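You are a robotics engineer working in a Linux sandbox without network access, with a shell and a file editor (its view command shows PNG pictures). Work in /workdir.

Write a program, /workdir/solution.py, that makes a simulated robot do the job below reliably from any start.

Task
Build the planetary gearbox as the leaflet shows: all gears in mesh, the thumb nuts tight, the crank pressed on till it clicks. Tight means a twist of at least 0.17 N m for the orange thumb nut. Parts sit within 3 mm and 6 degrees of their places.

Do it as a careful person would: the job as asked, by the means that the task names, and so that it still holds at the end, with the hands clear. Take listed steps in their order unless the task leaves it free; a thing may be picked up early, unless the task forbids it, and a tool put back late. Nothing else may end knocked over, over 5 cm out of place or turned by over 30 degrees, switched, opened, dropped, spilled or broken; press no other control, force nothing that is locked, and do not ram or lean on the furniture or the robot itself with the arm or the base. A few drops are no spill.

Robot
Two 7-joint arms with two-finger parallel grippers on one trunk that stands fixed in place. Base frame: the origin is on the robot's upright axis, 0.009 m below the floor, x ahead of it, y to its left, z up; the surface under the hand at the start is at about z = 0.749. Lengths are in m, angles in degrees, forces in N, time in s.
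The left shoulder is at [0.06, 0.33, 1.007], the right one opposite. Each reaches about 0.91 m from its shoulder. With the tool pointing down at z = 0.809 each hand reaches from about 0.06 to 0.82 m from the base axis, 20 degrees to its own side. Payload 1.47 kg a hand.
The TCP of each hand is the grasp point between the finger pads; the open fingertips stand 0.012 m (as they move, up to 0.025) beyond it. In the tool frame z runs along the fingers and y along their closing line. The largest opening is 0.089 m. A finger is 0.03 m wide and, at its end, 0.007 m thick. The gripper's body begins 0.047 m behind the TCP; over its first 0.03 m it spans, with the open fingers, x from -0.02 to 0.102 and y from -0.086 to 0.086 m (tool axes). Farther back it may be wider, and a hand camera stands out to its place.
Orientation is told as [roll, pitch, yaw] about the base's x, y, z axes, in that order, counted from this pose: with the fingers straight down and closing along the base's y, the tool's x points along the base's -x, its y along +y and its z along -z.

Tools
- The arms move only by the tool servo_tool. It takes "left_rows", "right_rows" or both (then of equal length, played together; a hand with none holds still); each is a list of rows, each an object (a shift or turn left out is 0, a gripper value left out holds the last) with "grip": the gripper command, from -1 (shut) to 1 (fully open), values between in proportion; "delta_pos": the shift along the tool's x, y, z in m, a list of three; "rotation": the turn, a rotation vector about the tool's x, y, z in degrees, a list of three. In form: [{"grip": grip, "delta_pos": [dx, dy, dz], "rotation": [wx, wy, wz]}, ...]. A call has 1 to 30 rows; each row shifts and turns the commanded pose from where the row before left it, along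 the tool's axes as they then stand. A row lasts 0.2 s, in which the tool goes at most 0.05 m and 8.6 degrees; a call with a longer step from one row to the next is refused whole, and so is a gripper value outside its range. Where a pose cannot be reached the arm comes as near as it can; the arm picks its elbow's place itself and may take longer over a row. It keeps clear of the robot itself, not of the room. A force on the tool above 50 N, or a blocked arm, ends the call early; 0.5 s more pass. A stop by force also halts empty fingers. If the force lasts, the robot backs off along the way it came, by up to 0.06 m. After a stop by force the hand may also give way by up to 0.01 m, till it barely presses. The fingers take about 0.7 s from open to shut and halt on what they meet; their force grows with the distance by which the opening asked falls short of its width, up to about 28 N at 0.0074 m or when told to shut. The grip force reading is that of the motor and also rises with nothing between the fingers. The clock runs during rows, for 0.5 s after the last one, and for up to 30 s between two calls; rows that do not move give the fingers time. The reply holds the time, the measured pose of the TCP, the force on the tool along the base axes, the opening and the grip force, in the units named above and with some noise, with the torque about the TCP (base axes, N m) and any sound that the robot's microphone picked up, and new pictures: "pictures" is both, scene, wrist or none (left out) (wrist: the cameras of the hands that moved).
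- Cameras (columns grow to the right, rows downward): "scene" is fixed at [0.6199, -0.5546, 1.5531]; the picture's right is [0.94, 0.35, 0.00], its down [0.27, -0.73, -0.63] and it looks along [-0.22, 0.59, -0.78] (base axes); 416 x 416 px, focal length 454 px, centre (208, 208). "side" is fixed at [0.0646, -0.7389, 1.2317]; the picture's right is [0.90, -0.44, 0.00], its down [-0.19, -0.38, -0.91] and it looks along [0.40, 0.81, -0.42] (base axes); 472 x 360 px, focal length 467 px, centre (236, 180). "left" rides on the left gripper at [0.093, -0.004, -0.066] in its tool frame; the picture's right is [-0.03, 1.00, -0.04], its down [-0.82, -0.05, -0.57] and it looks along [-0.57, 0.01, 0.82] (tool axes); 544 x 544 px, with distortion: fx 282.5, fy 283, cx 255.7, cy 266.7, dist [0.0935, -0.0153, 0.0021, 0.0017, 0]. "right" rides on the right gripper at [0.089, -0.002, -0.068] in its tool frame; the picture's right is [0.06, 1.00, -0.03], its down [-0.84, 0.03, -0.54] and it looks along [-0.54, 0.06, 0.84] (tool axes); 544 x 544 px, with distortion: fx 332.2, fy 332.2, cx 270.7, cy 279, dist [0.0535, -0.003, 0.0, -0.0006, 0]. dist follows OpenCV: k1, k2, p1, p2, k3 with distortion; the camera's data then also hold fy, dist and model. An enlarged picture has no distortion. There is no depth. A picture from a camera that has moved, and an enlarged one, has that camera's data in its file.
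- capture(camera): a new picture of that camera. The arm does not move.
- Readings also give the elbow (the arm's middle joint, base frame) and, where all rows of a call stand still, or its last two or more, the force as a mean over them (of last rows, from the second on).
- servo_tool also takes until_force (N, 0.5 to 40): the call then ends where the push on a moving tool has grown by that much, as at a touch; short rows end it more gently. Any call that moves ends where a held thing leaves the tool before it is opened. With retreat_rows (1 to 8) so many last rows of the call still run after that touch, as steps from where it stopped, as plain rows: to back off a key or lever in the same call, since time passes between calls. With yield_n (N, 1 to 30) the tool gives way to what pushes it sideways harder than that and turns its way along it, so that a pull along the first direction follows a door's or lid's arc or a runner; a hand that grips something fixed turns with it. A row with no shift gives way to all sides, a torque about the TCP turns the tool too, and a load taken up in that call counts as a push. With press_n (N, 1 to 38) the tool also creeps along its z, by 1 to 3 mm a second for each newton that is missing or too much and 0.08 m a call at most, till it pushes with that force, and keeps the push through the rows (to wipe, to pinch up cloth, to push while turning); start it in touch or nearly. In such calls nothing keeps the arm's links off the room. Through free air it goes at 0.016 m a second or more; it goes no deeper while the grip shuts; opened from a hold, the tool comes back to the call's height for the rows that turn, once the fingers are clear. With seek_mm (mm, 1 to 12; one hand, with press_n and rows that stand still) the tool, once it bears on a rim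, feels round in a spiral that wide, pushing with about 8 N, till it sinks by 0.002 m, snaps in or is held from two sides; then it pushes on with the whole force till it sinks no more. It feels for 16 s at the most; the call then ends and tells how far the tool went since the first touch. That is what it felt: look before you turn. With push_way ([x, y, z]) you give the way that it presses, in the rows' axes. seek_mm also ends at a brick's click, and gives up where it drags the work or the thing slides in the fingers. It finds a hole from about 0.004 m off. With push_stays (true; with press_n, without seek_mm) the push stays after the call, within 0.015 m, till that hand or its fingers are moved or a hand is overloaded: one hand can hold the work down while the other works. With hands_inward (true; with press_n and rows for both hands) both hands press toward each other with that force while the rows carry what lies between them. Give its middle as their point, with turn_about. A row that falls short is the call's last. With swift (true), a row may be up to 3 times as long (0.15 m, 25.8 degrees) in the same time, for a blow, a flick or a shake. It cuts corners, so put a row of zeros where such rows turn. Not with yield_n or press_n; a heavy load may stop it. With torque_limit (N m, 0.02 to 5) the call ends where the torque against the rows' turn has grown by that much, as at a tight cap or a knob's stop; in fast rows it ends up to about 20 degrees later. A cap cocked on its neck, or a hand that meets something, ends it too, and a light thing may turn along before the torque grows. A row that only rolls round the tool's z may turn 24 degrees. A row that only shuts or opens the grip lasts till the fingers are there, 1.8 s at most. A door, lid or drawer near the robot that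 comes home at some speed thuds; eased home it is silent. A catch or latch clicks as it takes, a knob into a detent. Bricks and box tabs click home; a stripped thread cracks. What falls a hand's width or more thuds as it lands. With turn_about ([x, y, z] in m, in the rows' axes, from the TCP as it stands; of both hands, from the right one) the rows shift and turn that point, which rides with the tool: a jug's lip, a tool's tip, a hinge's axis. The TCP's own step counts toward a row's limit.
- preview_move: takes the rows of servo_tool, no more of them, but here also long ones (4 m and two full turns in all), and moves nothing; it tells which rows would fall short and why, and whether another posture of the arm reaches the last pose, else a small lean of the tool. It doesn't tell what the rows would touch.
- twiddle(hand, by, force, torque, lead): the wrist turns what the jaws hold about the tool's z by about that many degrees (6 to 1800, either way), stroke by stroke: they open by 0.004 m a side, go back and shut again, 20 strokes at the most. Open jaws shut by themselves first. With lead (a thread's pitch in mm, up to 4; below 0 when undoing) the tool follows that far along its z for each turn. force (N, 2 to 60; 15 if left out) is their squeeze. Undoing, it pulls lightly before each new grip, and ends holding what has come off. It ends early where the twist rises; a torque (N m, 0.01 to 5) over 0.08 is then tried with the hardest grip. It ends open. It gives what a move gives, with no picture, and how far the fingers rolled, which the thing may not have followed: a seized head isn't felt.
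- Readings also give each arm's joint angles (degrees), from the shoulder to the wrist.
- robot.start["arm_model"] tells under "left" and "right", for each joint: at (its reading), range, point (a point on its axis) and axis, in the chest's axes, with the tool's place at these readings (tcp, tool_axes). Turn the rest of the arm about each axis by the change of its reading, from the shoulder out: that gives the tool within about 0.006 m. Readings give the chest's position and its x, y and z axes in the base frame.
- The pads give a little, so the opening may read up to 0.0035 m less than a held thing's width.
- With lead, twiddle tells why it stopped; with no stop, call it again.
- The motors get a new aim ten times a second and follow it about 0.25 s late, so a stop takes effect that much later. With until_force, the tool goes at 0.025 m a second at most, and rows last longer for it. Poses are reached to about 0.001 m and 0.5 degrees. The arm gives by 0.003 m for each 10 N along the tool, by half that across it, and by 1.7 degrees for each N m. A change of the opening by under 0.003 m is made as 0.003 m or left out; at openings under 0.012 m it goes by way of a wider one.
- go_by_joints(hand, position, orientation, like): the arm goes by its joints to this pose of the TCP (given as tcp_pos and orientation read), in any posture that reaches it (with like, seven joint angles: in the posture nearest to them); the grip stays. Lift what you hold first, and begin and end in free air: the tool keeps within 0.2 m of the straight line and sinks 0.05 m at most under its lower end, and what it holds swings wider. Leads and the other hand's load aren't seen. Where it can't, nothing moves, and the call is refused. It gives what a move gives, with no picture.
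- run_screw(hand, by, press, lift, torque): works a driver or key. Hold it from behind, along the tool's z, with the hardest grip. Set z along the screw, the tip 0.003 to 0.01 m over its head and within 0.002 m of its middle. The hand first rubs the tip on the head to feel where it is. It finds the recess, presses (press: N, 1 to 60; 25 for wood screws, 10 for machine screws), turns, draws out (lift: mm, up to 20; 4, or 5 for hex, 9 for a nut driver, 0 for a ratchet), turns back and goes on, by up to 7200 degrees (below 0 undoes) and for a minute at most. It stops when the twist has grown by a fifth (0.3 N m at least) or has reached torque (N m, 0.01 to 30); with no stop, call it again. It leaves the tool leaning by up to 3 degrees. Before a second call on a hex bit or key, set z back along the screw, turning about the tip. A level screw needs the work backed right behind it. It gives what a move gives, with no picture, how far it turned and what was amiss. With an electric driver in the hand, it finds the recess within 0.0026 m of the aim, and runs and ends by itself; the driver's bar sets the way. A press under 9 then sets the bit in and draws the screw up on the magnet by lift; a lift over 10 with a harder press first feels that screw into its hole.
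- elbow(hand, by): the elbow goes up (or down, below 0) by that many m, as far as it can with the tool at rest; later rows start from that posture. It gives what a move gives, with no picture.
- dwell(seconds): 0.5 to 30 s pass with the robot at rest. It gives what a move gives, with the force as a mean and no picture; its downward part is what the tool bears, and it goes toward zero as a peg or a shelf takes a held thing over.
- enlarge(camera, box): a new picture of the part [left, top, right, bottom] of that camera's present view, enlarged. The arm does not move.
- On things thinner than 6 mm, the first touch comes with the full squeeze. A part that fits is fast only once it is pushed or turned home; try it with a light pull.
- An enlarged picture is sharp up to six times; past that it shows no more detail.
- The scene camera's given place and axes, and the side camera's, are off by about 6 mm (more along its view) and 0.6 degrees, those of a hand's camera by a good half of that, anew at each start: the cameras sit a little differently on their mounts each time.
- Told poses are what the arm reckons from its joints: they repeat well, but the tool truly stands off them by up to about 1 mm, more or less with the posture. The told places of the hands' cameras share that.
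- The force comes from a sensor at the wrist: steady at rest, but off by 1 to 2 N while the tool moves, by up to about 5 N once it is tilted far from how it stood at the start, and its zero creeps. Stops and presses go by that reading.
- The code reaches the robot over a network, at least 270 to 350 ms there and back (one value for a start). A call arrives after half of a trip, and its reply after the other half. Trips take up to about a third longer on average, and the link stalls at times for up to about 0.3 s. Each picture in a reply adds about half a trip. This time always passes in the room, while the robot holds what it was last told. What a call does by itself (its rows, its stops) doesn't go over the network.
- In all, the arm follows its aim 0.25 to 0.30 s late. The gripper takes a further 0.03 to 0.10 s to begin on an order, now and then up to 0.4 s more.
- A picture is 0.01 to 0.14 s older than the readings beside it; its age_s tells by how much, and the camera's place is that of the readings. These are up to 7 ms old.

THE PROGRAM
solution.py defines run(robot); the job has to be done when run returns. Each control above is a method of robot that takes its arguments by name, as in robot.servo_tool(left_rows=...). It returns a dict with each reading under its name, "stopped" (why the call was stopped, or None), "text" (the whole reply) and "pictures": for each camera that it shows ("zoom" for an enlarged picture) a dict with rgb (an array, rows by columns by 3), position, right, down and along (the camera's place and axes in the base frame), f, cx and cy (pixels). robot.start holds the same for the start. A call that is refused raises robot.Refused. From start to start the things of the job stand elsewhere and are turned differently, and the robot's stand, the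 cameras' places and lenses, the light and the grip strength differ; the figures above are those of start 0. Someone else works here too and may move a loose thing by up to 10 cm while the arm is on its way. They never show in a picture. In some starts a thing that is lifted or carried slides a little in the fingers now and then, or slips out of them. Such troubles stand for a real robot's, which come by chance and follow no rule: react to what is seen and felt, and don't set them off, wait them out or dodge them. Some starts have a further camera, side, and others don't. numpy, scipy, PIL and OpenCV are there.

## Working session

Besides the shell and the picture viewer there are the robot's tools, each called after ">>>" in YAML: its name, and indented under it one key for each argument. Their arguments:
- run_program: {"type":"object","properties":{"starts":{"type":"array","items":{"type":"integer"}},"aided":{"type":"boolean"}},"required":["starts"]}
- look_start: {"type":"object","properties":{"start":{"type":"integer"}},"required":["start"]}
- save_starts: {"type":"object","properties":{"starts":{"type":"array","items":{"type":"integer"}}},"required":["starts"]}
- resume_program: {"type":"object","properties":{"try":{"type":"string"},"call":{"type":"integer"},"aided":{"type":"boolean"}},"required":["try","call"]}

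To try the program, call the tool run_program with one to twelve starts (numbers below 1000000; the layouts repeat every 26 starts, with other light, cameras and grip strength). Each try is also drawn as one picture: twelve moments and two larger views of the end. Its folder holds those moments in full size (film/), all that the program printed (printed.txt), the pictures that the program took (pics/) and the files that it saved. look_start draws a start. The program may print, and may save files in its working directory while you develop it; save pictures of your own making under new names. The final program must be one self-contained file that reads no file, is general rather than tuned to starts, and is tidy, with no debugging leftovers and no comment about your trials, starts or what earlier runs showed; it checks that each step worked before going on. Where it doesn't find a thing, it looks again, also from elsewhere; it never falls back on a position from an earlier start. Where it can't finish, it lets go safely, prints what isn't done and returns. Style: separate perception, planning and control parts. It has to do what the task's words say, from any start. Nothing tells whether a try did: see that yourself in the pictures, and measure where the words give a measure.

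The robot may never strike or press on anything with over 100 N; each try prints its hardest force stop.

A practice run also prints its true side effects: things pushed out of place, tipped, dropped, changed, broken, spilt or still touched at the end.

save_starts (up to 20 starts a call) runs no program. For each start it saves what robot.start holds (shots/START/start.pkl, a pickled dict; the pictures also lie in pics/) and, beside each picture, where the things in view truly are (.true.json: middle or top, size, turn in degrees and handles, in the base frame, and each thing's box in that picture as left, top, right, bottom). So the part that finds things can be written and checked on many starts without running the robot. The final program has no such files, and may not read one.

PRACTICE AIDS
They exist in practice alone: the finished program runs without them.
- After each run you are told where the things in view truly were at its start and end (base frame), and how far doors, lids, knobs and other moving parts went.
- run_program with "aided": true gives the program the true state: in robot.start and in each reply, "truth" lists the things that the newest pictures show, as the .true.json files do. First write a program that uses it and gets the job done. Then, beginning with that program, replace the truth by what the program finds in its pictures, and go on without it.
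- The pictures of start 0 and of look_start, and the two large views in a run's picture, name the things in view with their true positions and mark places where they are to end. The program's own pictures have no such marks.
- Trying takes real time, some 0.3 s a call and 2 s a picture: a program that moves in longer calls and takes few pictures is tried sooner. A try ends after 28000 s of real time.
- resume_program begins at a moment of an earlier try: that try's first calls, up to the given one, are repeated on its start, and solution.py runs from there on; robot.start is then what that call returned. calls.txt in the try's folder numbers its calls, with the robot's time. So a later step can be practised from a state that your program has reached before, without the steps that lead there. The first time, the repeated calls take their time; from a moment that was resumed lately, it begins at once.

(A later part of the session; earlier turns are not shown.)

```bash
cd /workdir && cat src/40_survey.py src/50_reach.py src/65_leaflet.py
```

```text
# ----------------------------------------------------------------------------------------------------------------
# Perception: the bench as a whole
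# ----------------------------------------------------------------------------------------------------------------

BENCH_LOW, BENCH_HIGH = np.array([0.17, -0.72, 0.70]), np.array([1.1, 0.72, 1.08])
CELL = 1.5 * MM

Patch = namedtuple('Patch', 'tint middle radius')


def cover(view, things):
    """The pixels that the things cover."""
    mask = np.zeros(view.rgb.shape[:2], np.uint8)
    for thing in things:
        for solid in thing.shape.solids:
            pixels = np.clip(view.project(apply(thing.pose, solid.corners)), -5000, 5000)
            cv2.fillConvexPoly(mask, cv2.convexHull(pixels.astype(np.int32)), 1)
    return mask


def hand_mask(view):
    return cv2.dilate(cover(view, [view.hand]), np.ones((25, 25))) > 0


def stereo_points(first, second):
    """Points on whatever has a pattern, from two views that were taken side by side."""
    left, right = (first, second) if first.local(second.eye)[0] > 0 else (second, first)
    baseline = right.eye - left.eye
    down = unit(np.cross(left.camera[:3, 2], baseline))
    axes = np.c_[unit(baseline), down, np.cross(unit(baseline), down)]
    lens = np.array([[left.focal, 0, left.centre[0]], [0, left.focal, left.centre[1]], [0, 0, 1]])
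    greys, masks, margin = [], [], 128
    for view in (left, right):
        warp = lens @ axes.T @ view.camera[:3, :3] @ inverse(lens)
        grey = cv2.warpPerspective(np.sqrt(255 * view.rgb.mean(axis=2)), warp, tuple(view.size),
                                   borderMode=cv2.BORDER_REPLICATE)
        greys.append(np.pad(grey.round().astype(np.uint8), ((0, 0), (margin, 0))))
        masks.append(hand_mask(view))
    matcher = cv2.StereoSGBM_create(0, margin, 7, P1=300, P2=1500, disp12MaxDiff=1, preFilterCap=31,
                                    uniquenessRatio=20, speckleWindowSize=300, speckleRange=1)
    disparity = matcher.compute(*greys)[:, margin:] / 16
    rows, columns = np.indices(disparity.shape, dtype=np.float32)
    sources = (columns - disparity).astype(np.float32)
    slopes = [cv2.Sobel(grey[:, margin:], cv2.CV_32F, 1, 0) for grey in greys]
    mine, other = slopes[0], cv2.remap(slopes[1] * ~masks[1], sources, rows, cv2.INTER_LINEAR)
    likeness = 2 * cv2.blur(mine * other, (11, 11)) / (cv2.blur(mine ** 2 + other ** 2, (11, 11)) + 20)
    good = (disparity > 8) & (sources > 3) & (likeness > 0.85) & (np.abs(mine) > 16) & ~masks[0]
    local = np.c_[columns[good], rows[good], np.ones(good.sum())] @ inverse(lens).T
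    points = left.eye + local * (left.focal * length(baseline) / disparity[good, None]) @ axes.T
    return points[np.all((points > BENCH_LOW) & (points < BENCH_HIGH), axis=1)]


def commonest_height(points):
    counts, edges = np.histogram(points[:, 2], np.arange(BENCH_LOW[2], BENCH_LOW[2] + 0.1, 2 * MM))
    return edges[np.convolve(counts, np.hanning(9), 'same').argmax()]


class PlanView:
    """A view redrawn as seen from straight above the bench."""

    def __init__(self, view, table):
        xs, ys = (np.arange(BENCH_LOW[axis], BENCH_HIGH[axis], CELL) for axis in (0, 1))
        self.view = view
        self.points = np.stack(np.broadcast_arrays(xs[:, None], ys[None], table + 10 * MM), axis=-1)
        self.pixels = view.project(self.points).astype(np.float32)
        self.rgb = cv2.remap(view.rgb, self.pixels, None, cv2.INTER_LINEAR, borderMode=cv2.BORDER_REFLECT)

    def open_cells(self, known):
        """The cells that are in view and covered neither by the hand nor by one of the known things."""
        covered = cv2.dilate(cover(self.view, known), np.ones((9, 9))) | hand_mask(self.view)
        return cv2.remap(1 - covered, self.pixels, None, cv2.INTER_NEAREST)

    def dark_disc(self, radius, seen):
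        """Where a disc of this radius is most evenly darker than what lies round it, if anywhere."""
        light = cv2.GaussianBlur(tint_strength(self.rgb, PLAIN), (0, 0), 1)
        light[seen == 0], votes = np.nan, 0.0
        for angle in range(0, 360, 10):
            inner, outer = (np.roll(light, -np.round(polar(radius + step, angle) / CELL).astype(int), (0, 1))
                            for step in (-8 * MM, 14 * MM))
            votes = votes + np.nan_to_num(np.clip((outer - inner) / 0.3, -1, 1)) / 36
        votes = cv2.GaussianBlur(votes, (0, 0), 2)
        best = np.unravel_index(votes.argmax(), votes.shape)
        return [Patch(PLAIN, self.points[best], radius)] if votes[best] > 0.35 else []

    def tinted(self, tint, seen):
        """The patches that have clearly more of a tint than what lies round them."""
        strength = tint_strength(self.rgb, tint)
        offset = 3 if tint == WHITE else -1
        background = cv2.medianBlur(np.uint8(np.clip((strength - offset) * 90, 0, 255)), 71) / 90 + offset
        mask = seen & (strength - background > {RED: 0.08, TEAL: 0.12, YELLOW: 0.15, WHITE: 0.2}[tint])
        if tint == WHITE:
            mask &= tint_strength(self.rgb, PLAIN) - strength < 0.2
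        mask = cv2.morphologyEx(mask, cv2.MORPH_CLOSE, np.ones((3, 3)))
        contours = cv2.findContours(mask, cv2.RETR_EXTERNAL, cv2.CHAIN_APPROX_SIMPLE)[0]
        circles = [cv2.minEnclosingCircle(contour) for contour in contours
                   if cv2.contourArea(cv2.convexHull(contour)) * CELL ** 2 > 40 * MM ** 2]
        return [Patch(tint, self.points[round(row), round(column)], radius * CELL)
                for (column, row), radius in circles]

    def patches(self, tint, known):
        seen = self.open_cells(known)
        return self.dark_disc(BASE.footprint, seen) if tint == PLAIN else self.tinted(tint, seen)


def could_be(patch, shape):
    return patch.tint == shape.tint and 0.55 * shape.footprint < patch.radius < 2.2 * shape.radius


def identify(view, patch, shapes, floor, tumbled, others=()):
    """Which of the shapes suits a patch best, and its fit. A tumbled part may lie any way up."""
    fits = []
    for shape in shapes:
        for tilt in (0, *(RESTS.get(shape, ()) if tumbled or shape is CRANK else ())):
            guesses = all_turns(shape, shift([*patch.middle[:2], floor]) @ lying(shape, tilt))
            radius = abs(patch.radius - shape.footprint) + 0.2 * shape.radius + 8 * MM
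            fits.append((shape, locate(view, shape, guesses, radius, resting(4 * MM, 5 if tilt else 0), others)))
    return max(fits, key=lambda pair: pair[1].score)


def calibrate(views, points):
    """The camera's error on its mount, and the true place of one point that each view has measured."""
    seen = np.array([view.local(point) for view, point in zip(views, points)])

    def misses(values):
        error = shift(values[:3] * MM) @ turn(*values[3:6])
        off = np.array([apply(inverse(view.camera @ error), values[6:] * MM) for view in views]) - seen
        in_depth = unit(seen) * (off * unit(seen)).sum(axis=1)[:, None]
        return np.r_[(off - 0.85 * in_depth).ravel() / (0.15 * MM), values[:3] / 5, values[3:6] / 0.5]

    values = least_squares(misses, np.r_[np.zeros(6), np.mean(points, axis=0) / MM]).x
    values = least_squares(misses, values, loss='soft_l1').x
    return shift(values[:3] * MM) @ turn(*values[3:6]), values[6:] * MM, np.std(misses(values))


class Bench:
    """What is known of the bench: its height, the things of the kit, and points on everything else."""

    def __init__(self):
        self.table = None
        self.parts = []
        self.clutter = np.empty((0, 3))
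        self.extent = None
        self.last_seen = []

    @property
    def base(self):
        return self.all(BASE)[0]

    @property
    def landmark(self):
        """The part that shows best how the gearbox stands."""
        return (self.fitted(BRIDGE) + self.fitted(RING) + [self.base])[0]

    def all(self, shape):
        return [part for part in self.parts if part.shape is shape]

    def fitted(self, shape):
        return [part for part in self.parts if part.host and part.shape is shape]

    def loose(self, shape):
        return [part for part in self.all(shape) if not part.host]

    def missing(self):
        return [shape for shape, count in KIT.items() if len(self.all(shape)) < count]

    def near(self, point, radius, but=None):
        return [part for part in self.parts
                if part is not but and length((part.middle - point)[:2]) < radius + part.shape.radius]

    def left_over(self):
        counts = {shape: count - len(self.fitted(shape)) for shape, count in KIT.items() if shape is not BASE}
        return ', '.join(f'{count} x {shape.name}' for shape, count in counts.items() if count)

    def is_on_base(self, part):
        return length((part.middle - self.base.middle)[:2]) < BASE.footprint

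    def is_screened(self, eye, point):
        """Whether the clutter stands at a point or between it and the eye."""
        return distance_to_segment(self.clutter, eye, point).min(initial=1) < 12 * MM

    def add(self, part):
        """Takes note of a part unless another is known in its place. Tells whether it is new."""
        if any(length(other.middle - part.middle) < 12 * MM for other in self.parts):
            return False
        self.parts.append(part)
        return True

    def lose(self, part, point):
        self.parts.remove(part)
        self.last_seen.append(np.r_[point[:2], self.table])

    def settle(self, part, seat):
        """Takes note that a part is built in. It sits on its pin, so its place tells where its host now stands."""
        self.put(seat.host, shift((place_of(part.pose) - seat.point) * [1, 1, 0]) @ seat.host.pose)
        part.pose, part.host = level(seat.point, yaw_of(part.pose)), seat.host

    def put(self, part, pose):
        """Gives a part a new pose, and with it all that rides on it."""
        for rider in self.parts:
            if rider.host is part:
                self.put(rider, pose @ inverse(part.pose) @ rider.pose)
        part.pose = pose

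    def set_table(self, height):
        for part in self.parts:
            part.pose = raised(part.pose, height - self.table)
        self.table = height

    def take_stock(self, points):
        """Keeps the points that belong to no part as clutter, and the area over which the parts lie as safe ground."""
        clouds = np.vstack([part.cloud for part in self.parts])
        self.extent = ConvexHull(clouds[:, :2]).equations
        points = points[points[:, 2] > self.table + 15 * MM]
        points = points[cKDTree(clouds * [1, 1, 0.5]).query(points * [1, 1, 0.5])[0] > 22 * MM]
        crowd = cKDTree(points)
        tops = thinned(points, 10 * MM)
        tops = tops[crowd.query_ball_point(tops, 12 * MM, return_length=True) > 25]
        columns = np.vstack([tops - depth * UP for depth in np.arange(0, 0.35, 0.02)])
        self.clutter = thinned(columns[columns[:, 2] > self.table], 15 * MM)


# ----------------------------------------------------------------------------------------------------------------
# Planning: what an arm reaches
# ----------------------------------------------------------------------------------------------------------------

ROW_SHIFT, ROW_TURN = 0.04, 7.5


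def hand_pose(point, yaw, lean=0.0):
    """The tool at a point with its camera looking toward yaw; a lean swings the fingers toward the camera's side."""
    return level(point, yaw) @ turn(y=lean) @ FINGERS_DOWN


class Reach:
    """An arm seen as a shoulder, an elbow above the line to the wrist, and a wrist that can't turn all round."""

    UPPER_ARM, FOREARM, WRIST_OFFSET, HAND, GIRTH = 0.2977, 0.3512, 0.076, 0.247, 0.055

    def __init__(self, shoulder):
        self.shoulder = shoulder

    def bearing(self, point):
        return heading(point - self.shoulder)

    def distance(self, point):
        return length((point - self.shoulder)[:2])

    def coordinates(self, pose):
        """Place, lean (a rotation vector) and twist, which is 0 with the camera away from the shoulder."""
        lean = swing(-UP, pose[:3, 2])
        return np.r_[place_of(pose), lean, wrap(yaw_of(turn(*-lean) @ pose) - self.bearing(place_of(pose)))]

    def pose_at(self, coordinates):
        point, lean, twist = coordinates[:3], coordinates[3:6], coordinates[6]
        return shift(point) @ turn(*lean) @ hand_pose(0, twist + self.bearing(point) + 180)

    def joints(self, pose):
        """The places of the elbow, of the wrist's joint and of the top of the hand."""
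        along = pose[:3, 2]
        top = place_of(pose) - self.HAND * along
        wrist = top - self.WRIST_OFFSET * unit(np.cross(along, toward(self.bearing(top) + 90)))
        span = np.clip(length(wrist - self.shoulder), 0.1, self.UPPER_ARM + self.FOREARM)
        out = (span ** 2 + self.UPPER_ARM ** 2 - self.FOREARM ** 2) / (2 * span)
        line = unit(wrist - self.shoulder)
        rise = np.sqrt(max(self.UPPER_ARM ** 2 - out ** 2, 0)) * unit(UP - line * line[2])
        return self.shoulder + out * line + rise, wrist, top

    def strain(self, pose):
        """0 for an easy pose, 1 or more near a limit and infinite beyond it."""
        _, wrist, top = self.joints(pose)
        along, bearing = pose[:3, 2], self.bearing(top)
        sideways, inward = (np.degrees(np.arcsin(along @ toward(bearing + angle))) for angle in (90, 180))
        shares = np.array([(length(wrist - self.shoulder) - 0.59) / 0.045,
                           (0.3 - self.distance(top)) / 0.08,
                           (abs(self.coordinates(pose)[6]) + abs(sideways) - 125) / 33,
                           (abs(sideways) - 5) / 35, (inward - 10) / 25])
        return np.inf if shares.max() > 1 else (np.maximum(shares, 0) ** 2).sum()

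    def ease(self, point):
        """The strain of working straight down on a point."""
        return self.strain(hand_pose(point + 0.03 * UP, self.bearing(point) + 180))

    def line(self, start, end, step=ROW_SHIFT):
        """The poses of the rows that lead from one pose to another."""
        first, last = self.coordinates(start), self.coordinates(end)
        count = max(1, int(np.ceil(length(last[:3] - first[:3]) / step - 1e-6)))
        while True:
            poses = [self.pose_at(stage) for stage in np.linspace(first, last, count + 1)]
            widest = max(length(turn_of(inverse(before) @ after)) for before, after in itertools.pairwise(poses))
            if widest <= ROW_TURN:
                return poses[1:]
            count = int(np.ceil(count * widest / ROW_TURN))


# ----------------------------------------------------------------------------------------------------------------
# Planning: the leaflet
# ----------------------------------------------------------------------------------------------------------------

class Seat:
    """Where a part goes: over a point of its host. The heights are those of the part's foot above the bench: at
    entry it meets its pin, at catch it has to be pressed or screwed on, below release the fingers would be in the
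    way, and at height it is home. pin is the shape to aim by, if not the host; yaw tells how to turn the part."""

    def __init__(self, bench, shape, host, at, entry, height, catch=None, release=None, pin=None, yaw=None):
        self.bench, self.shape, self.host, self.at, self.pin = bench, shape, host, np.r_[at, 0] * MM, pin
        self.entry, self.height = entry * MM, height * MM
        self.catch, self.release = (catch or height) * MM, (release or height) * MM
        self.yaw = yaw or (lambda seat: yaw_of(host.pose))
        self.transfer = None

    def at_height(self, height):
        return np.r_[apply(self.host.pose, self.at)[:2], self.bench.table + height]

    @property
    def point(self):
        return self.at_height(self.height)

    @property
    def guide(self):
        return Part(self.pin, shift(self.at_height(self.entry - self.pin.height))) if self.pin else self.host

    @property
    def hover(self):
        """The height at which a held part is clear of the studs and doesn't hide its pin."""
        return max(STUD_TOP * MM + 0.02, self.entry + 0.03)

    def goals(self):
        return [level(self.at_height(self.release), self.yaw(self) + angle)
                for angle in range(0, 360, self.shape.period % 360 or 15)]

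    def yaw_near(self, yaw):
        """The turn of the part that fits and is nearest to a given one."""
        if self.shape in (BEARING, SPACER, NUT, CRANK):
            return yaw
        return yaw + wrap(self.yaw(self) - yaw, self.shape.period)

    def way_in(self, yaw, start):
        """The poses through which the part goes down from a height. A planet's teeth have next to no room at the
        ring's wall, so it dips into the ring a little nearer to the middle."""
        inward = 1.2 * MM * toward(heading(self.bench.base.middle - self.point))
        points, dip = [self.at_height(start)], 33 * MM
        if self.shape is PLANET and start > dip + 2 * MM:
            points = [points[0] + inward, self.at_height(dip) + inward, self.at_height(dip - 0.5 * MM)]
        return [level(point, yaw) for point in (*points, self.at_height(self.release))]

    def nudges(self):
        """The small changes of aim to try, one after the other, till the part goes in."""
        twist = np.degrees(1 * MM / self.shape.footprint) if self.shape.period in (30, 120) else 0
        return [np.eye(4)] + [level(radius * MM * toward(angle), side * twist)
                              for radius, angles in ((1.0, (0, 180, 90, 270)), (1.8, (45, 225, 135, 315)))
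                              for angle, side in zip(angles, (1, -1, -0.5, 0.5))]

    def perched(self):
        """The part that sits on this seat's pin and has yet to be pressed or screwed home, if there is one."""
        return next((part for part in self.bench.loose(self.shape) if self.catch > self.height
                     and length((place_of(part.pose) - self.point)[:2]) < 5 * MM and tilt_of(part.pose) < 15
                     and -3 * MM < part.pose[2, 3] - self.point[2] < self.catch - self.height + 2 * MM), None)


def planet_yaw(seat):
    """The turn that puts a planet's tooth into a gap of the ring, which has three times as many."""
    ring = seat.bench.fitted(RING)[0].pose
    direction = heading(seat.point - place_of(ring))
    return direction + 3 * (yaw_of(ring) - direction)


def sun_yaw(seat):
    """The turn that gives the sun a gap for each planet's nearest tooth."""
    yaws = [15 + 2 * heading(planet.middle - seat.point) - yaw_of(planet.pose) for planet in seat.bench.fitted(PLANET)]
    return heading(sum(toward(12 * yaw) for yaw in yaws)) / 12


def leaflet(bench):
    """The seats in the leaflet's order."""
    base, centre, shaft_top = bench.base, (0, 0), 80.2
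    pins, studs = ([polar(radius, angle) for angle in THIRDS] for radius in (PLANET_CIRCLE, STUD_CIRCLE))
    yield Seat(bench, BEARING, base, centre, PIN_TOP, 14.3, catch=38, pin=PIN)
    yield Seat(bench, CARRIER, base, centre, PIN_TOP, 15.3, pin=PIN)
    carrier = bench.fitted(CARRIER)[0]
    yield from (Seat(bench, BEARING, carrier, pin, 34.2, 24.6, catch=31) for pin in pins)
    yield Seat(bench, RING, base, centre, STUD_TOP, 14.2)
    for bearing in [bearing for bearing in bench.fitted(BEARING) if bearing.host is carrier]:
        yield Seat(bench, PLANET, bearing, centre, 38.2, 26.1, yaw=planet_yaw)
    yield Seat(bench, SUN, base, centre, PIN_TOP, 24, pin=PIN, yaw=sun_yaw)
    sun = bench.fitted(SUN)[0]
    yield from (Seat(bench, SPACER, base, stud, STUD_TOP, 38.2, pin=STUD) for stud in studs)
    yield Seat(bench, BRIDGE, base, centre, shaft_top, 56.1)
    yield Seat(bench, BEARING, sun, centre, shaft_top, 60.1, catch=78, release=65, pin=PIN)
    yield from (Seat(bench, NUT, base, stud, STUD_TOP, 65.3, catch=71, pin=STUD) for stud in studs)
    yield Seat(bench, CRANK, sun, centre, shaft_top, 70.1, catch=71.1, pin=PIN)
```

```bash
cd /workdir && cat src/60_plan.py
```

```text
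# ----------------------------------------------------------------------------------------------------------------
# Planning: grasps, places to set things down, viewpoints and routes
# ----------------------------------------------------------------------------------------------------------------

Grasp = namedtuple('Grasp', 'tool width cost')  # tool is the hand's pose in the frame of the part
Transfer = namedtuple('Transfer', 'cost reach grasp opening goal')

STRAIGHT, LEANING, FOR_RIGHTING = (0,), (0, 15, 25, 35, 45, -15), (-10, -17)
WIDEST_LEAN = 57


def grasps(part, leans, to_fit=False):
    """The ways to take a part with the closing line level, the pads as low as they may go."""
    frame = part.pose if part.upright else shift([*part.middle[:2], part.cloud[:, 2].min()])
    posed = inverse(frame) @ part.pose
    for hold in HOLDS[part.shape]:
        contacts = apply(posed, [np.r_[hold.at, z] * MM for z in np.linspace(hold.low, hold.high, 8)])
        floor, tip = (hold.low if part.upright else 1.6) * MM, fingertip(hold.width * MM)
        for angle, lean in itertools.product(hold.headings if hold.fits or not to_fit else (), leans):
            line = posed[:3, :3] @ toward(angle)
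            if abs(line[2]) > 0.13:
                continue
            axes, found = hand_pose(0, heading(line) - 90, lean), []
            for slide in (0,) if part.upright and not lean else np.arange(-16, 17, 2) * MM:
                point = contacts.mean(axis=0) + slide * toward(heading(line) - 90)
                point[2] = floor + 15 * MM * abs(axes[2, 0])
                tool = placed(axes, point - tip * axes[:3, 2])
                local = apply(inverse(tool), contacts)
                bite = np.minimum(15 * MM - np.abs(local[:, 0]), tip - local[:, 2]).max()
                if bite > 2.5 * MM:
                    found.append(Grasp(inverse(posed) @ tool, hold.width * MM, 4 * MM / bite + abs(lean) / 50))
            yield from sorted(found, key=lambda grasp: grasp.cost)[:1 if part.upright else None]


def facing(tool, mount, point, distance, slant):
    """The tool moved so that its camera has a point at this distance, and at this angle toward the fingers."""
    return shift(point - apply(tool, place_of(mount) + distance * turn(y=-slant)[:3, 2])) @ tool


def lean_of(tool):
    return np.degrees(np.arctan2(tool[2, 0], -tool[2, 2]))


class Planner:
    def __init__(self, bench, reaches):
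        self.bench, self.reaches = bench, reaches
        self.failures = []

    def wariness(self, reach, tool):
        """The cost of a pose for being like one in which something went wrong."""
        return sum(max(0.0, 1 - length(turn_of(inverse(pose) @ tool)) / 50)
                   for failed, pose in self.failures
                   if failed is reach and length(place_of(pose) - place_of(tool)) < 0.04)

    def obstacles(self, but=None):
        """Points on everything that stands on the bench, and the room to be left round each."""
        parts = np.vstack([np.empty((0, 3))] + [part.cloud for part in self.bench.parts if part is not but])
        return np.vstack([parts, self.bench.clutter]), np.r_[np.zeros(len(parts)), [12 * MM] * len(self.bench.clutter)]

    def clearance(self, reach, tool, boxes, obstacles):
        """How far the hand's boxes and the forearm keep from the obstacles and, but for the fingers, the bench."""
        points, room = obstacles
        slack = np.where(boxes[:, 1, 2] > -0.005, 0, 3 * MM)
        middles, halves = boxes.mean(axis=1), np.ptp(boxes, axis=1) / 2
        undersides = apply(tool, middles)[:, 2] - halves @ np.abs(tool[2, :3]) - slack
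        gaps = [0.03, undersides[slack > 0].min() - self.bench.table]
        close = (np.abs(points[:, :2] - tool[:2, 3]).max(axis=1) < 0.22) & (points[:, 2] > undersides.min() - 0.04)
        local, heights, local_room = apply(inverse(tool), points[close]), points[close, 2], room[close]
        for middle, half, underside, margin in zip(middles, halves, undersides, slack):
            tall = heights > underside - 0.04
            distances = length(np.maximum(np.abs(local[tall] - middle) - half, 0)) - local_room[tall]
            gaps.append(distances.min(initial=1) - margin)
        joints = (*reach.joints(tool), apply(tool, [0, 0, -0.2]))
        lowest = min(joint[2] for joint in joints) - reach.GIRTH
        tall = points[points[:, 2] > lowest - 0.03]
        gaps += [distance_to_segment(tall, *link).min(initial=1) - reach.GIRTH for link in itertools.pairwise(joints)]
        return min(*gaps, lowest - self.bench.table)

    def crowding(self, reach, tool, gap, obstacles):
        clearance = self.clearance(reach, tool, hand_boxes(gap), obstacles)
        return (3 * MM / clearance) ** 2 if clearance > 1 * MM else np.inf

    def picks(self, part, options):
        """The workable ways to pick a part up, as transfers without a goal, the cheapest first."""
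        obstacles, found = self.obstacles(but=part), []
        own = part.cloud, np.zeros(len(part.shape.cloud))
        for grasp, reach in itertools.product(options, self.reaches):
            tool = part.pose @ grasp.tool
            cost = grasp.cost + reach.strain(tool)
            if cost < np.inf and self.clearance(reach, tool, hand_boxes(grasp.width + 6 * MM), own) > 1 * MM:
                for spare, penalty in ((14 * MM, 0.0), (7 * MM, 0.4)):
                    crowding = self.crowding(reach, tool, grasp.width + spare, obstacles)
                    total = cost + crowding + penalty + self.wariness(reach, tool)
                    found.append(Transfer(total, reach, grasp, grasp.width + spare, None))
                    if crowding < 0.4:
                        break
        return sorted((pick for pick in found if pick.cost < np.inf), key=lambda pick: pick.cost)

    def cheapest(self, part, transfers):
        """The best of the transfers, counting what it takes to put the part at the goal; None if none will do."""
        obstacles, known, best = self.obstacles(but=part), {}, None
        for transfer in sorted(transfers, key=lambda transfer: transfer.cost):
            if best and transfer.cost >= best.cost:
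                break
            reach, tool, gap = transfer.reach, transfer.goal @ transfer.grasp.tool, transfer.grasp.width + LETTING_GO
            key = reach, gap, (tool.round(4) + 0.0).tobytes()
            if key not in known:
                known[key] = reach.strain(tool)
                if known[key] < np.inf:
                    known[key] += self.crowding(reach, tool, gap, obstacles) + self.wariness(reach, tool)
            if transfer.cost + known[key] < (best.cost if best else np.inf):
                best = transfer._replace(cost=transfer.cost + known[key])
        return best

    def fitting(self, part, goals):
        """The transfer that takes a part straight to one of the goals."""
        picks = self.picks(part, grasps(part, STRAIGHT, to_fit=True)) if part.upright else []
        return self.cheapest(part, [
            pick._replace(goal=goal, cost=pick.cost + abs(wrap(yaw_of(goal) - yaw_of(part.pose))) / 1000)
            for pick, goal in itertools.product(picks, goals)])

    def free_spots(self, part, destination):
        """Free places from which an arm can take a part on to its destination, each with a cost."""
        low, high, table = BENCH_LOW, BENCH_HIGH, self.bench.table
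        grid = np.mgrid[low[0]:high[0]:0.01, low[1]:high[1]:0.01].reshape(2, -1).T
        inside = -(grid @ self.bench.extent[:, :2].T + self.bench.extent[:, 2]).max(axis=1)
        room = cKDTree(self.obstacles(but=part)[0][:, :2]).query(grid)[0] - part.shape.radius
        usable = (inside > min(part.shape.radius, 0.04)) & (room > 8 * MM)
        spots = np.c_[grid, np.full(len(grid), table), 0.015 / room][usable]
        for spot in thinned(spots[np.argsort(spots[:, 3])], [0.06, 0.06, 1, np.inf]):
            onward = min(reach.ease(spot[:3]) + reach.ease(destination) for reach in self.reaches)
            if onward < np.inf:
                yield spot[:3], spot[3] + 2 * onward + length(spot[:3] - part.middle)

    def relay(self, part, destination):
        """The transfer that sets a part down as it lies, where it is handier."""
        rest = shift(-np.r_[part.middle[:2], part.cloud[:, 2].min()]) @ part.pose
        if part.upright:
            rest = turn(z=yaw_of(part.pose)) @ lying(part.shape, 0)
        picks = self.picks(part, grasps(part, LEANING))
        picks = [pick for reach in self.reaches for pick in [pick for pick in picks if pick.reach is reach][:3]]
        transfers = []
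        for pick, (spot, cost), yaw in itertools.product(picks, self.free_spots(part, destination),
                                                         range(-150, 181, 30)):
            goal = level(spot, yaw) @ rest
            cost += abs(yaw) / 500 + 1 - goal[:3, 2] @ toward(pick.reach.bearing(spot))
            transfers.append(pick._replace(goal=goal, cost=pick.cost + cost))
        return self.cheapest(part, transfers)

    def righting(self, part, destination):
        """The transfer that turns a lying part so nearly upright that it settles on its foot."""
        spots, transfers, seen = list(self.free_spots(part, destination)), [], set()
        for pick in self.picks(part, grasps(part, FOR_RIGHTING)):
            axis = pick.grasp.tool[2, :3]
            short = np.degrees(np.arctan2(axis[0], -axis[2])) % 360 - WIDEST_LEAN
            key = pick.reach, pick.grasp.tool.tobytes()
            if short > 125 or key in seen:
                continue
            seen.add(key)
            tool = hand_pose(0, 180, WIDEST_LEAN + min(short, 0))
            rest = tool @ inverse(pick.grasp.tool)
            foot = apply(rest, part.shape.corners)[:, 2].min()
            fall = max(0.0, foot - apply(tool, box_corners(hand_boxes(pick.grasp.width)))[:, 2].min() + 1 * MM)
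            rest = shift(-np.r_[apply(rest, part.shape.middle)[:2], foot - fall]) @ rest
            transfers += [pick._replace(goal=level(spot, pick.reach.bearing(spot) + aside) @ rest,
                                        cost=pick.cost + cost + max(short, 0) / 20 + fall / (3 * MM))
                          for (spot, cost), aside in itertools.product(spots, (0, -12, 12)) if fall < 8 * MM]
        return self.cheapest(part, transfers)

    def handier(self, part, destination):
        return (not part.upright and self.righting(part, destination)) or self.relay(part, destination)

    def awkwardness(self, base_pose):
        """The strain of working over the studs of a base that stands so."""
        studs = apply(base_pose, [np.r_[polar(STUD_CIRCLE, angle), STUD_TOP + 30] * MM for angle in THIRDS])
        return sum(min(reach.ease(stud) for reach in self.reaches) for stud in studs)

    def nearer_base(self):
        """Where the base should stand for the arms to reach all its studs, if that isn't where it is; and the parts
        that are in its way."""
        base, options = self.bench.base, []
        if self.awkwardness(base.pose) < 0.5:
            return None, []
        clouds = {part: part.cloud[:, :2] for part in self.bench.near(base.middle, 0.2, base)}
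        for distance, angle in itertools.product((0.01, 0.02, 0.03, 0.04, 0.06, 0.08), range(100, 261, 20)):
            point = place_of(base.pose) + distance * toward(angle)
            if length((self.bench.clutter - point)[:, :2]).min(initial=1) > BASE.footprint + 0.02:
                blocking = [part for part, cloud in clouds.items()
                            if length(cloud - point[:2]).min() < BASE.footprint + 0.012]
                for yaw in (0, -20, 20):
                    goal = level(point, yaw_of(base.pose) + yaw)
                    effort = (distance / 0.07) ** 2 + abs(yaw) / 200 + len(blocking) / 4 + 2 * (distance > 0.045)
                    options.append((self.awkwardness(goal) + effort, goal, blocking))
        return min([(self.awkwardness(base.pose), None, []), *options], key=lambda option: option[0])[1:]

    def swing_room(self, reach, tool, gap, part):
        """How far the hand can roll round a part, back and onward from a pose, in steps of the part's period."""
        obstacles, twist = self.obstacles(but=part), reach.coordinates(tool)[6]

        def is_free(angle):
            pose = tool @ turn(z=angle)
            return abs(twist - angle) < 150 and self.clearance(reach, pose, hand_boxes(gap), obstacles) > 2 * MM

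        return [max(itertools.takewhile(is_free, np.arange(1, 11) * way * part.shape.period), key=abs, default=0)
                for way in (-1, 1)]

    def viewpoints(self, reach, mount, point, radius, like, boxes, but=None):
        """Poses from which the hand's camera looks steeply down on a ball, those nearest to a given pose first."""
        obstacles, found = self.obstacles(but), []
        for extra, lean, yaw in itertools.product((0, 0.05, 0.12), (0, 20, 40), range(-160, 181, 20)):
            distance = max(0.17, 2.4 * radius) + extra
            slant = np.degrees(np.arcsin(radius / distance)) + 4
            tool = hand_pose(0, heading(like[:3, 1]) - 90 + yaw, lean)
            tool = facing(tool, mount, point, distance, slant)
            cost = reach.strain(tool) / 2 + abs(yaw) / 120 + abs(lean - lean_of(like)) / 30 + extra * 8
            if cost < np.inf:
                found.append((cost + self.wariness(reach, tool), tool))
        return (tool for _, tool in sorted(found, key=lambda pair: pair[0])
                if self.clearance(reach, tool, boxes, obstacles) > 15 * MM)

    def round_trip(self, reach, mount, point, boxes):
        """Poses that show the camera a point from all sides and in all parts of its picture."""
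        obstacles = self.obstacles()
        for twist, lean, slant, distance in ((-130, 0, 28, 0.21), (-65, 0, 14, 0.19), (0, 25, 35, 0.21),
                                             (0, 0, 25, 0.3), (0, -20, 22, 0.2), (65, 0, 42, 0.24),
                                             (130, 0, 14, 0.19), (130, 0, 40, 0.23)):
            tool = facing(hand_pose(0, reach.bearing(point) + 180 + twist, lean), mount, point, distance, slant)
            if reach.strain(tool) < np.inf and self.clearance(reach, tool, boxes, obstacles) > 12 * MM:
                yield tool

    def route(self, reach, start, goal, boxes, but=None):
        """The corners of the lowest way up, across and down that keeps clear of everything."""
        obstacles = self.obstacles(but)
        for height in self.bench.table + np.array([0.07, 0.1, 0.13, 0.16, 0.2, 0.25, 0.31, 0.38]):
            first, last = (raised(pose, max(0.0, height - pose[2, 3])) for pose in (start, goal))
            if all(self.clearance(reach, pose, boxes, obstacles) > 12 * MM
                   for pose in (first, *reach.line(first, last, 0.02))):
                break
        return [pose for pose, then in ((first, start), (last, goal)) if pose[2, 3] > then[2, 3] + 1 * MM] + [goal]
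```

```bash
cd /workdir && cat src/70_control.py src/75_scout.py
```

```text
# ----------------------------------------------------------------------------------------------------------------
# Control: one arm with its gripper and camera
# ----------------------------------------------------------------------------------------------------------------

TOUCH, CREEP = 2.2, 1.2 * MM  # the force that counts as a touch, and the row's length while feeling for it


class Setback(Exception):
    """A step didn't go as planned; it may be tried anew."""


# held is the part's pose in the tool frame, refuge a pose on the bench in which it can be set down.
Load = namedtuple('Load', 'part held width refuge')


def camera_pose(picture):
    pose = shift(picture['position'])
    axes = np.transpose([picture[axis] for axis in ('right', 'down', 'along')])
    pose[:3, :3] = Rotation.from_matrix(axes).as_matrix()
    return pose


def grip_row(gap):
    return {'grip': float(min(2 * gap / FULL_GAP - 1, 1))}


def rows_along(start, poses):
    """The rows through some poses, and the pose in which they truly end, for the robot rounds each row."""
    rows = []
    for pose in poses:
        step = inverse(start) @ pose
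        move, rotation = place_of(step).round(4), turn_of(step).round(2)
        rows.append({'delta_pos': move.tolist(), 'rotation': rotation.tolist()})
        start = start @ shift(move) @ turn(*rotation)
    return rows, start


class Arm:
    """aim is the commanded pose, from which each row starts, and pose the measured one."""

    def __init__(self, robot, side):
        self.robot, self.side = robot, side
        start = robot.start
        self.reach = Reach(start['chest position'] + np.array(start['arm_model'][side]['point'][0]))
        self.outward = np.sign(self.reach.shoulder[1])
        self.pose = self.force = self.twist = self.gap = self.clicked = None
        self.read(start)
        self.aim = self.pose
        self.lens = start['pictures'][side]
        self.mount = inverse(self.pose) @ camera_pose(self.lens)
        self.mount_error = np.eye(4)
        self.table = None
        self.load = None

    @property
    def height(self):
        return self.pose[2, 3]

    @property
    def holding(self):
        return self.load is not None and self.gap > self.load.width - 4 * MM

    def read(self, reply):
        orientation = Rotation.from_euler('xyz', reply[f'{self.side}_orientation'], degrees=True)
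        self.pose = shift(reply[f'{self.side}_tcp_pos']) @ turn(*orientation.as_rotvec(degrees=True)) @ FINGERS_DOWN
        self.force, self.twist = np.array(reply[f'{self.side}_wrist_force']), reply[f'{self.side}_wrist_torque'][2]
        self.gap = reply[f'{self.side}_finger_gap']
        self.clicked = any(sound in reply['text'] for sound in ('snap', 'click'))
        return reply

    def send(self, rows, **options):
        return self.read(self.robot.servo_tool(**{f'{self.side}_rows': rows}, **options))

    def follow(self, poses, gap=None, **options):
        """Sets the fingers if asked, and goes through the poses, one to a row. Tells whether it got to the last."""
        for first in range(0, len(poses), 29):
            rows, end = rows_along(self.aim, poses[first:first + 29])
            reply = self.send(rows if gap is None else [grip_row(gap), *rows], **options)
            lag = inverse(end) @ self.pose
            is_short = length(place_of(lag)) > 3 * MM or length(turn_of(lag)) > 1
            if reply['stopped'] or (is_short and 'out of reach' in reply['text']):
                self.aim = self.pose
                return False
            share = np.clip(length(place_of(lag)) / (8 * MM), 0.1, 1) * (length(self.force) < TOUCH)
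            self.aim = end @ shift(share * place_of(lag)) @ turn(*share * turn_of(lag))
        return True

    def move(self, *goals, step=ROW_SHIFT, **options):
        legs = itertools.pairwise([self.aim, *goals])
        return self.follow([pose for leg in legs for pose in self.reach.line(*leg, step)], **options)

    def roll(self, start, angle, **options):
        """Goes to a pose close by and rolls round the tool's axis from there."""
        angles = np.linspace(0, angle, int(np.ceil(abs(angle) / 23)) + 1)
        return self.follow([start @ turn(z=stage) for stage in angles], **options)

    def lower(self, goal, force=TOUCH, step=CREEP):
        """Goes down to a pose, or till something pushes back. Tells whether it got there."""
        arrived = self.move(goal, step=step, until_force=force)
        if not arrived:
            self.aim = raised(goal, self.height - goal[2, 3])
        return arrived

    def sink(self, goal, beyond=2.5 * MM):
        """Eases down to a pose and a little beyond, giving way to a push from the side, till it gets no further.
        Tells how far above the pose it ends."""
        below = raised(goal, -beyond)
        for _ in range(15):
            before = self.height
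            if self.lower(below) or not goal[2, 3] + 1 * MM < self.height < before - 0.3 * MM:
                break
            below = shift(0.15 * MM * self.force * [1, 1, 0]) @ below
        return self.height - goal[2, 3]

    def press(self, height, force):
        """Pushes straight down till something clicks, the tool meets a stop near this height or the force is
        reached. Under load the arm would swing away from its shoulder and tilt, so each step aims against that."""
        start, inward, sunk = self.aim, -toward(self.reach.bearing(place_of(self.pose))), 0.0
        for _ in range(40):
            before, pushed = self.height, self.force[2]
            step = min(3 * MM if before < height + 3 * MM else 4 * MM, (force + 3 - pushed) * 0.4 * MM)
            aside = 0.4 * max(step - sunk - 1 * MM, 0) * inward
            aside += 0.15 * MM * self.force + 0.5 * (place_of(start) - place_of(self.pose))
            righted = turn(*0.7 * turn_of(start @ inverse(self.pose))) @ self.aim
            went = self.follow([placed(righted, place_of(self.aim) + np.r_[aside[:2], -step])])
            sunk = before - self.height
            home = self.height < height + (1.2 if sunk < 0.5 * MM else 0.1) * MM and self.force[2] > pushed + 2.5
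            if home or not went or self.clicked or self.force[2] > force:
                return

    def back_off(self, goal):
        """Leaves a contact for a pose close by. The robot halts a move as the contact ends, so it is asked again."""
        return any(self.move(goal, step=8 * MM) for _ in range(3))

    def open_to(self, gap):
        if abs(gap - self.gap) > 2 * MM or self.load:
            self.send([grip_row(gap)])
        self.load = None

    def shut(self):
        self.send([grip_row(0)])

    def boxes(self):
        """The hand and what it holds as boxes in the tool frame."""
        boxes = hand_boxes(round(self.gap, 3))
        if self.load:
            corners = apply(self.load.held, self.load.part.shape.corners)
            boxes = np.concatenate([boxes, [[corners.min(axis=0), corners.max(axis=0)]]])
        return boxes

    def look(self, point=None, radius=None):
        """A view of all that the camera sees, or of a ball about a point."""
        size = np.array(self.lens['rgb'].shape[1::-1])
        centre, half = size / 2, size.min() / 2
        if point is not None:
            local = apply(inverse(self.pose @ self.mount @ self.mount_error), point)
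            slope = local[:2] / max(local[2], 0.02)
            bulge = np.polyval([self.lens['dist'][1], self.lens['dist'][0], 1], min(slope @ slope, 1))
            half = np.clip(self.lens['f'] * bulge * radius / max(local[2], 0.02), half / 6, half)
            centre = np.clip([self.lens['cx'], self.lens['cy']] + self.lens['f'] * bulge * slope, half, size - half)
        box = np.clip(np.r_[centre - half, centre + half], 0, np.r_[size, size])
        picture = self.robot.enlarge(camera=self.side, box=box.tolist())['pictures']['zoom']
        told = camera_pose(picture)
        self.pose = told @ inverse(self.mount)
        return View(picture['rgb'], told @ self.mount_error, picture['f'], (picture['cx'], picture['cy']),
                    Part(hand_shape(round(self.gap / MM)), self.pose))


# ----------------------------------------------------------------------------------------------------------------
# Control: the two arms, of which one works while the other waits at its side
# ----------------------------------------------------------------------------------------------------------------

ALOFT = 1.12


class Crew:
    def __init__(self, robot):
        self.bench = Bench()
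        self.arms = [Arm(robot, side) for side in ('left', 'right')]
        self.planner = Planner(self.bench, [arm.reach for arm in self.arms])
        self.arm = None

    def park(self, arm):
        self.go_aloft(arm, hand_pose([0.3, 0.5 * arm.outward, ALOFT], 150 * arm.outward))

    def go_aloft(self, arm, pose):
        """Takes an arm to a pose above everything, drawing it in as it rises."""
        for _ in range(3):
            out = toward(arm.reach.bearing(place_of(arm.aim)))
            stages = [shift(-max(0.0, arm.reach.distance(place_of(arm.aim)) - farthest) * out)
                      @ raised(arm.aim, max(0.0, height - arm.aim[2, 3]))
                      for height, farthest in ((ALOFT - 0.24, 1.0), (ALOFT, 0.6))]
            if arm.move(*stages, pose):
                return
        raise Setback('an arm stopped on its way up')

    def call(self, reach):
        """Makes the arm with this reach the working one."""
        arm = next(arm for arm in self.arms if arm.reach is reach)
        if self.arm not in (None, arm):
            self.park(self.arm)
        if arm.table is not None:
            self.bench.set_table(arm.table)
        self.arm = arm
        return arm

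    def fail(self, pose, reason):
        self.planner.failures.append((self.arm.reach, pose))
        raise Setback(reason)

    def go(self, pose):
        arm = self.arm
        went = arm.move(*self.planner.route(arm.reach, arm.aim, pose, arm.boxes(), arm.load and arm.load.part))
        if arm.load and not arm.holding:
            raise Setback(f'the {arm.load.part.shape.name} has left the fingers')
        if not went:
            self.fail(pose, 'the arm stopped on its way')

    def go_to_look(self, point, radius, like):
        """Takes the camera to where it sees a ball well, the hand turned much like a given pose, and looks."""
        arm = self.arm
        poses = self.planner.viewpoints(arm.reach, arm.mount, point, radius, like, arm.boxes(),
                                        arm.load and arm.load.part)
        pose = next(poses, None)
        if pose is None:
            self.fail(like, 'there is no place to look from')
        self.go(pose)
        return arm.look(point, radius)


# ----------------------------------------------------------------------------------------------------------------
# The job: finding things
# ----------------------------------------------------------------------------------------------------------------

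SURE, LIKELY = 0.55, 0.45  # the scores from which a fit is believed: of a new part, and of one that is expected

# How far a held part may be from where it is thought to be: three shifts and three turns in the tool's axes.
AS_GRASPED = np.array([0.6 * MM, 0.6 * MM, 0.5 * MM, 0.5, 0.5, 4])
AS_CARRIED = np.array([0.2 * MM, 0.4 * MM, 1.5 * MM, 0.3, 2, 2])
AS_SLID = np.array([1.5 * MM, 1 * MM, 5 * MM, 1, 10, 6])


class Scout(Crew):
    def stations(self):
        return [(arm, hand_pose([x, y * arm.outward, ALOFT], 180, lean)) for arm in self.arms
                for x, y, lean in ((0.4, 0.13, 20), (0.62, 0.13, 35), (0.62, 0.4, 35), (0.4, 0.4, 20))]

    def scan(self, view, tumbled, wanted=None):
        """Looks closely at each patch that may be a missing part. Gives the parts found with their views."""
        bench, found = self.bench, []
        plan = PlanView(view, bench.table)

        def is_in_the_open(patch):
            return bench.near(patch.middle, 0.25) and not (tumbled and bench.is_screened(view.eye, patch.middle))

        for tint in (PLAIN, TEAL, YELLOW, RED, WHITE):
            if not any(shape.tint == tint for shape in bench.missing()):
                continue
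            for patch in sorted(plan.patches(tint, bench.parts), key=lambda patch: -patch.radius):
                shapes = [shape for shape in bench.missing() if could_be(patch, shape)]
                if shapes and (wanted or is_in_the_open)(patch):
                    close = self.arm.look(patch.middle, 1.25 * patch.radius + 0.025)
                    shape, fit = identify(close, patch, shapes, bench.table, tumbled, bench.near(patch.middle, 0.1))
                    if fit.score > SURE and bench.add(Part(shape, fit.pose)):
                        found.append((self.arm, bench.parts[-1], close))
        return found

    def survey_from(self, pose, eyes):
        """Scans the part of the bench that is nearer to this station than to the others. Gives a view, the points
        that two views side by side have shown, and the parts found."""
        arm, bench, views = self.arm, self.bench, []
        for side in (-0.025, 0.025):
            self.go_aloft(arm, shift(side * (pose @ arm.mount)[:3, 0]) @ pose)
            views.append(arm.look())
        points, eye = stereo_points(*views), place_of(pose @ arm.mount)
        if bench.table is None:
            bench.table = commonest_height(points) - 5 * MM

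        def is_near_and_low(patch):
            heights = points[length((points - patch.middle)[:, :2]) < patch.radius + 0.01, 2] - bench.table
            return (length(eye - patch.middle) < length(eyes - patch.middle).min() + 0.03
                    and len(heights) > 5 and np.median(heights) < 0.04)

        return views[0], points, self.scan(views[1], False, is_near_and_low)

    def survey(self):
        """Finds the kit and the clutter, and how the cameras sit on the hands."""
        bench, stations, clouds, found = self.bench, self.stations(), [], []
        eyes = np.array([place_of(pose @ arm.mount) for arm, pose in stations])
        for arm in self.arms:
            self.park(arm)
        for arm, pose in stations:
            self.call(arm.reach)
            view, points, parts = self.survey_from(pose, eyes)
            clouds.append((arm, view, points))
            found += parts
        if not bench.all(BEARING):
            raise Setback('the bearings are nowhere to be seen')
        bench.take_stock(np.vstack([points for _, _, points in clouds]))
        for arm in sorted(self.arms, key=lambda arm: arm is not self.arm):
            self.calibrate(self.call(arm.reach))
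        self.call(self.arm.reach)
        for arm, part, view in found:
            view.camera = view.camera @ arm.mount_error
            guess = raised(part.pose, bench.table - part.cloud[:, 2].min())
            fit = locate(view, part.shape, [guess], 15 * MM, resting(0.1 * MM, 0 if part.upright else 5))
            part.pose = fit.pose if fit.score > SURE else guess
        self.search_all_over(tumbled=False)
        if not bench.all(BASE):
            raise Setback('the base is nowhere to be seen')
        bench.take_stock(np.vstack([apply(view.camera @ arm.mount_error @ inverse(view.camera), points)
                                    for arm, view, points in clouds]))

    def calibrate(self, arm):
        """Finds how the camera sits on the hand, and the bench's height, by looking at a bearing from all sides."""
        work = (self.bench.all(BASE) + self.bench.parts)[0].middle
        for mark in sorted(self.bench.all(BEARING), key=lambda part: abs(arm.reach.distance(part.middle) - 0.45)
                           + length(part.middle - work) / 2):
            views, points = [], []
            for tool in self.planner.round_trip(arm.reach, arm.mount, mark.middle, arm.boxes()):
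                self.go(tool)
                view = arm.look(mark.middle, 0.03)
                fit = locate(view, BEARING, [mark.pose], 16 * MM, resting(0.02))
                if fit.score > SURE:
                    views.append(view)
                    points.append(place_of(fit.pose))
            if len(views) >= 6:
                arm.mount_error, place, scatter = calibrate(views, points)
                if scatter < 3:
                    arm.table = place[2]
                    return
        raise Setback('a camera could not be calibrated')

    def search_all_over(self, tumbled):
        """Looks for the missing parts from one station after the other."""
        for arm, pose in sorted(self.stations(), key=lambda station: station[0] is not self.arm):
            if self.bench.missing():
                self.go_aloft(self.call(arm.reach), pose)
                self.scan(arm.look(), tumbled)

    def search(self):
        """Looks for the parts that were lost sight of: from three sides round where they were, then all over."""
        bench = self.bench
        for spot, yaw in itertools.product(bench.last_seen, (0, 100, -100)):
            if bench.missing():
                arm = self.call(min(self.planner.reaches, key=lambda reach: reach.distance(spot)
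                                    - 0.1 * (reach is self.arm.reach)))
                view = self.go_to_look(spot, 0.13, hand_pose(0, arm.reach.bearing(spot) + 180 + yaw))
                self.scan(view if yaw == 0 else arm.look(), tumbled=True)
        bench.last_seen = []
        self.search_all_over(tumbled=True)

    def neighbours(self, part, *left_out):
        """What may hide a part: the things round it and what the hand holds."""
        load = self.arm.load
        held = [Part(load.part.shape, self.arm.pose @ load.held)] if load else []
        return held + [other for other in self.bench.near(part.middle, 0.1, part)
                       if other not in (load and load.part, *left_out)]

    def refit(self, view, part, radius, turns=False):
        """Moves a part to where a view shows it, if that is near where it was. Tells whether it is."""
        guesses = all_turns(part.shape, part.pose) if turns else [part.pose]
        fit = locate(view, part.shape, guesses, radius, resting(0.1 * MM, 0 if part.upright else 3),
                     self.neighbours(part))
        if fit.score > LIKELY:
            moved = self.bench.base if part is self.bench.landmark else part
            self.bench.put(moved, nearest_alike(part.shape, fit.pose, part.pose) @ inverse(part.pose) @ moved.pose)
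        return fit.score > LIKELY

    def find_part(self, part, like):
        """Measures a loose part from close by."""
        view = self.go_to_look(part.middle, part.shape.radius + 12 * MM, like)
        if not (self.refit(view, part, 8 * MM, part.shape.period == 30) or self.refit(view, part, 15 * MM, True)):
            self.bench.lose(part, part.middle)
            raise Setback(f'the {part.shape.name} is not where it was')

    def find_gearbox(self):
        """Measures how the gearbox stands, from where the hand is or else from further off. Gives the view."""
        bench = self.bench
        view = self.arm.look(bench.base.middle, 0.105)
        if self.refit(view, bench.landmark, 15 * MM, True):
            return view
        for yaw in (0, 90, -90):
            view = self.go_to_look(bench.base.middle, 0.16, turn(z=yaw) @ self.arm.aim)
            if self.refit(view, bench.landmark, 0.11, True):
                view = self.go_to_look(bench.base.middle, 0.105, self.arm.aim)
                if self.refit(view, bench.landmark, 15 * MM, True):
                    return view
        raise Setback('the gearbox is not where it was')

    def find_gears(self):
        """Measures how the gearbox stands and how its open gears are turned."""
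        bench, view = self.bench, self.find_gearbox()
        if not bench.fitted(SUN):
            for part in bench.fitted(CARRIER) + bench.fitted(PLANET):
                self.refit(view, part, 2.5 * MM, True)

    def find_pin(self, seat):
        """Measures the pin of a seat from close by, where it can be seen."""
        guide = seat.guide
        view = self.arm.look(seat.at_height(seat.entry - 5 * MM), 0.022)
        fit = locate(view, guide.shape, [guide.pose], 2.5 * MM, np.array([1 * MM, 1 * MM, 0, 0, 0, 0]),
                     self.neighbours(guide, seat.host))
        if fit.score > SURE:
            self.bench.put(seat.host, shift(place_of(fit.pose) - place_of(guide.pose)) @ seat.host.pose)

    def find_load(self, spread=AS_CARRIED):
        """Measures how the part sits in the fingers."""
        arm = self.arm
        shape, axes, expected = arm.load.part.shape, arm.pose[:3, :3], arm.pose @ arm.load.held
        if not arm.holding:
            raise Setback(f'the {shape.name} has left the fingers')
        view = arm.look(apply(expected, shape.middle), shape.radius + 10 * MM)
        others = self.bench.near(place_of(expected), 0.2, arm.load.part)
        fit = refine([view], shape, expected, spread, axes=axes, others=others, radius=2 * MM)
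        if fit.score < 0.7:
            pivot = shift(apply(arm.pose, (fingertip(arm.gap) - 4 * MM) * UP))
            guesses = [raised(pivot @ turn(*angle * axes[:, 1]) @ inverse(pivot) @ expected, -drop * MM)
                       for angle, drop in itertools.product((-14, -7, 0, 7, 14), (0, 3, 6))]
            slid = max((refine([view], shape, rough.pose, AS_SLID, expected, axes, others)
                        for rough in search(view, shape, guesses, 6 * MM, others)[:3]), key=lambda fit: fit.score)
            fit = slid if slid.score > fit.score + 0.1 else fit
        if fit.score < LIKELY:
            raise Setback(f'the {shape.name} sits badly in the fingers')
        arm.load = arm.load._replace(held=inverse(arm.pose) @ fit.pose)

    def inspect(self, part):
        """Measures the place, height and tilt of a part that was just let go, from two sides at least."""
        arm, radius = self.arm, part.shape.radius + 10 * MM
        views = [arm.look(part.middle, radius)]
        for yaw in (0, 60, -120):
            views.append(self.go_to_look(part.middle, radius, turn(z=yaw) @ arm.aim))
            others = self.neighbours(part)
            guesses = all_turns(part.shape, part.pose) if part.shape.period == 30 or yaw else [part.pose]
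            guess = search(views[-1], part.shape, guesses, (10 if yaw else 3) * MM, others)[0].pose
            fit = refine(views[-2:], part.shape, guess, resting(0.01, 5), others=others, radius=2.5 * MM)
            if fit.score > LIKELY:
                part.pose = nearest_alike(part.shape, fit.pose, part.pose)
                return
        self.bench.lose(part, part.middle)
        raise Setback(f'the {part.shape.name} is not where it was put')
```

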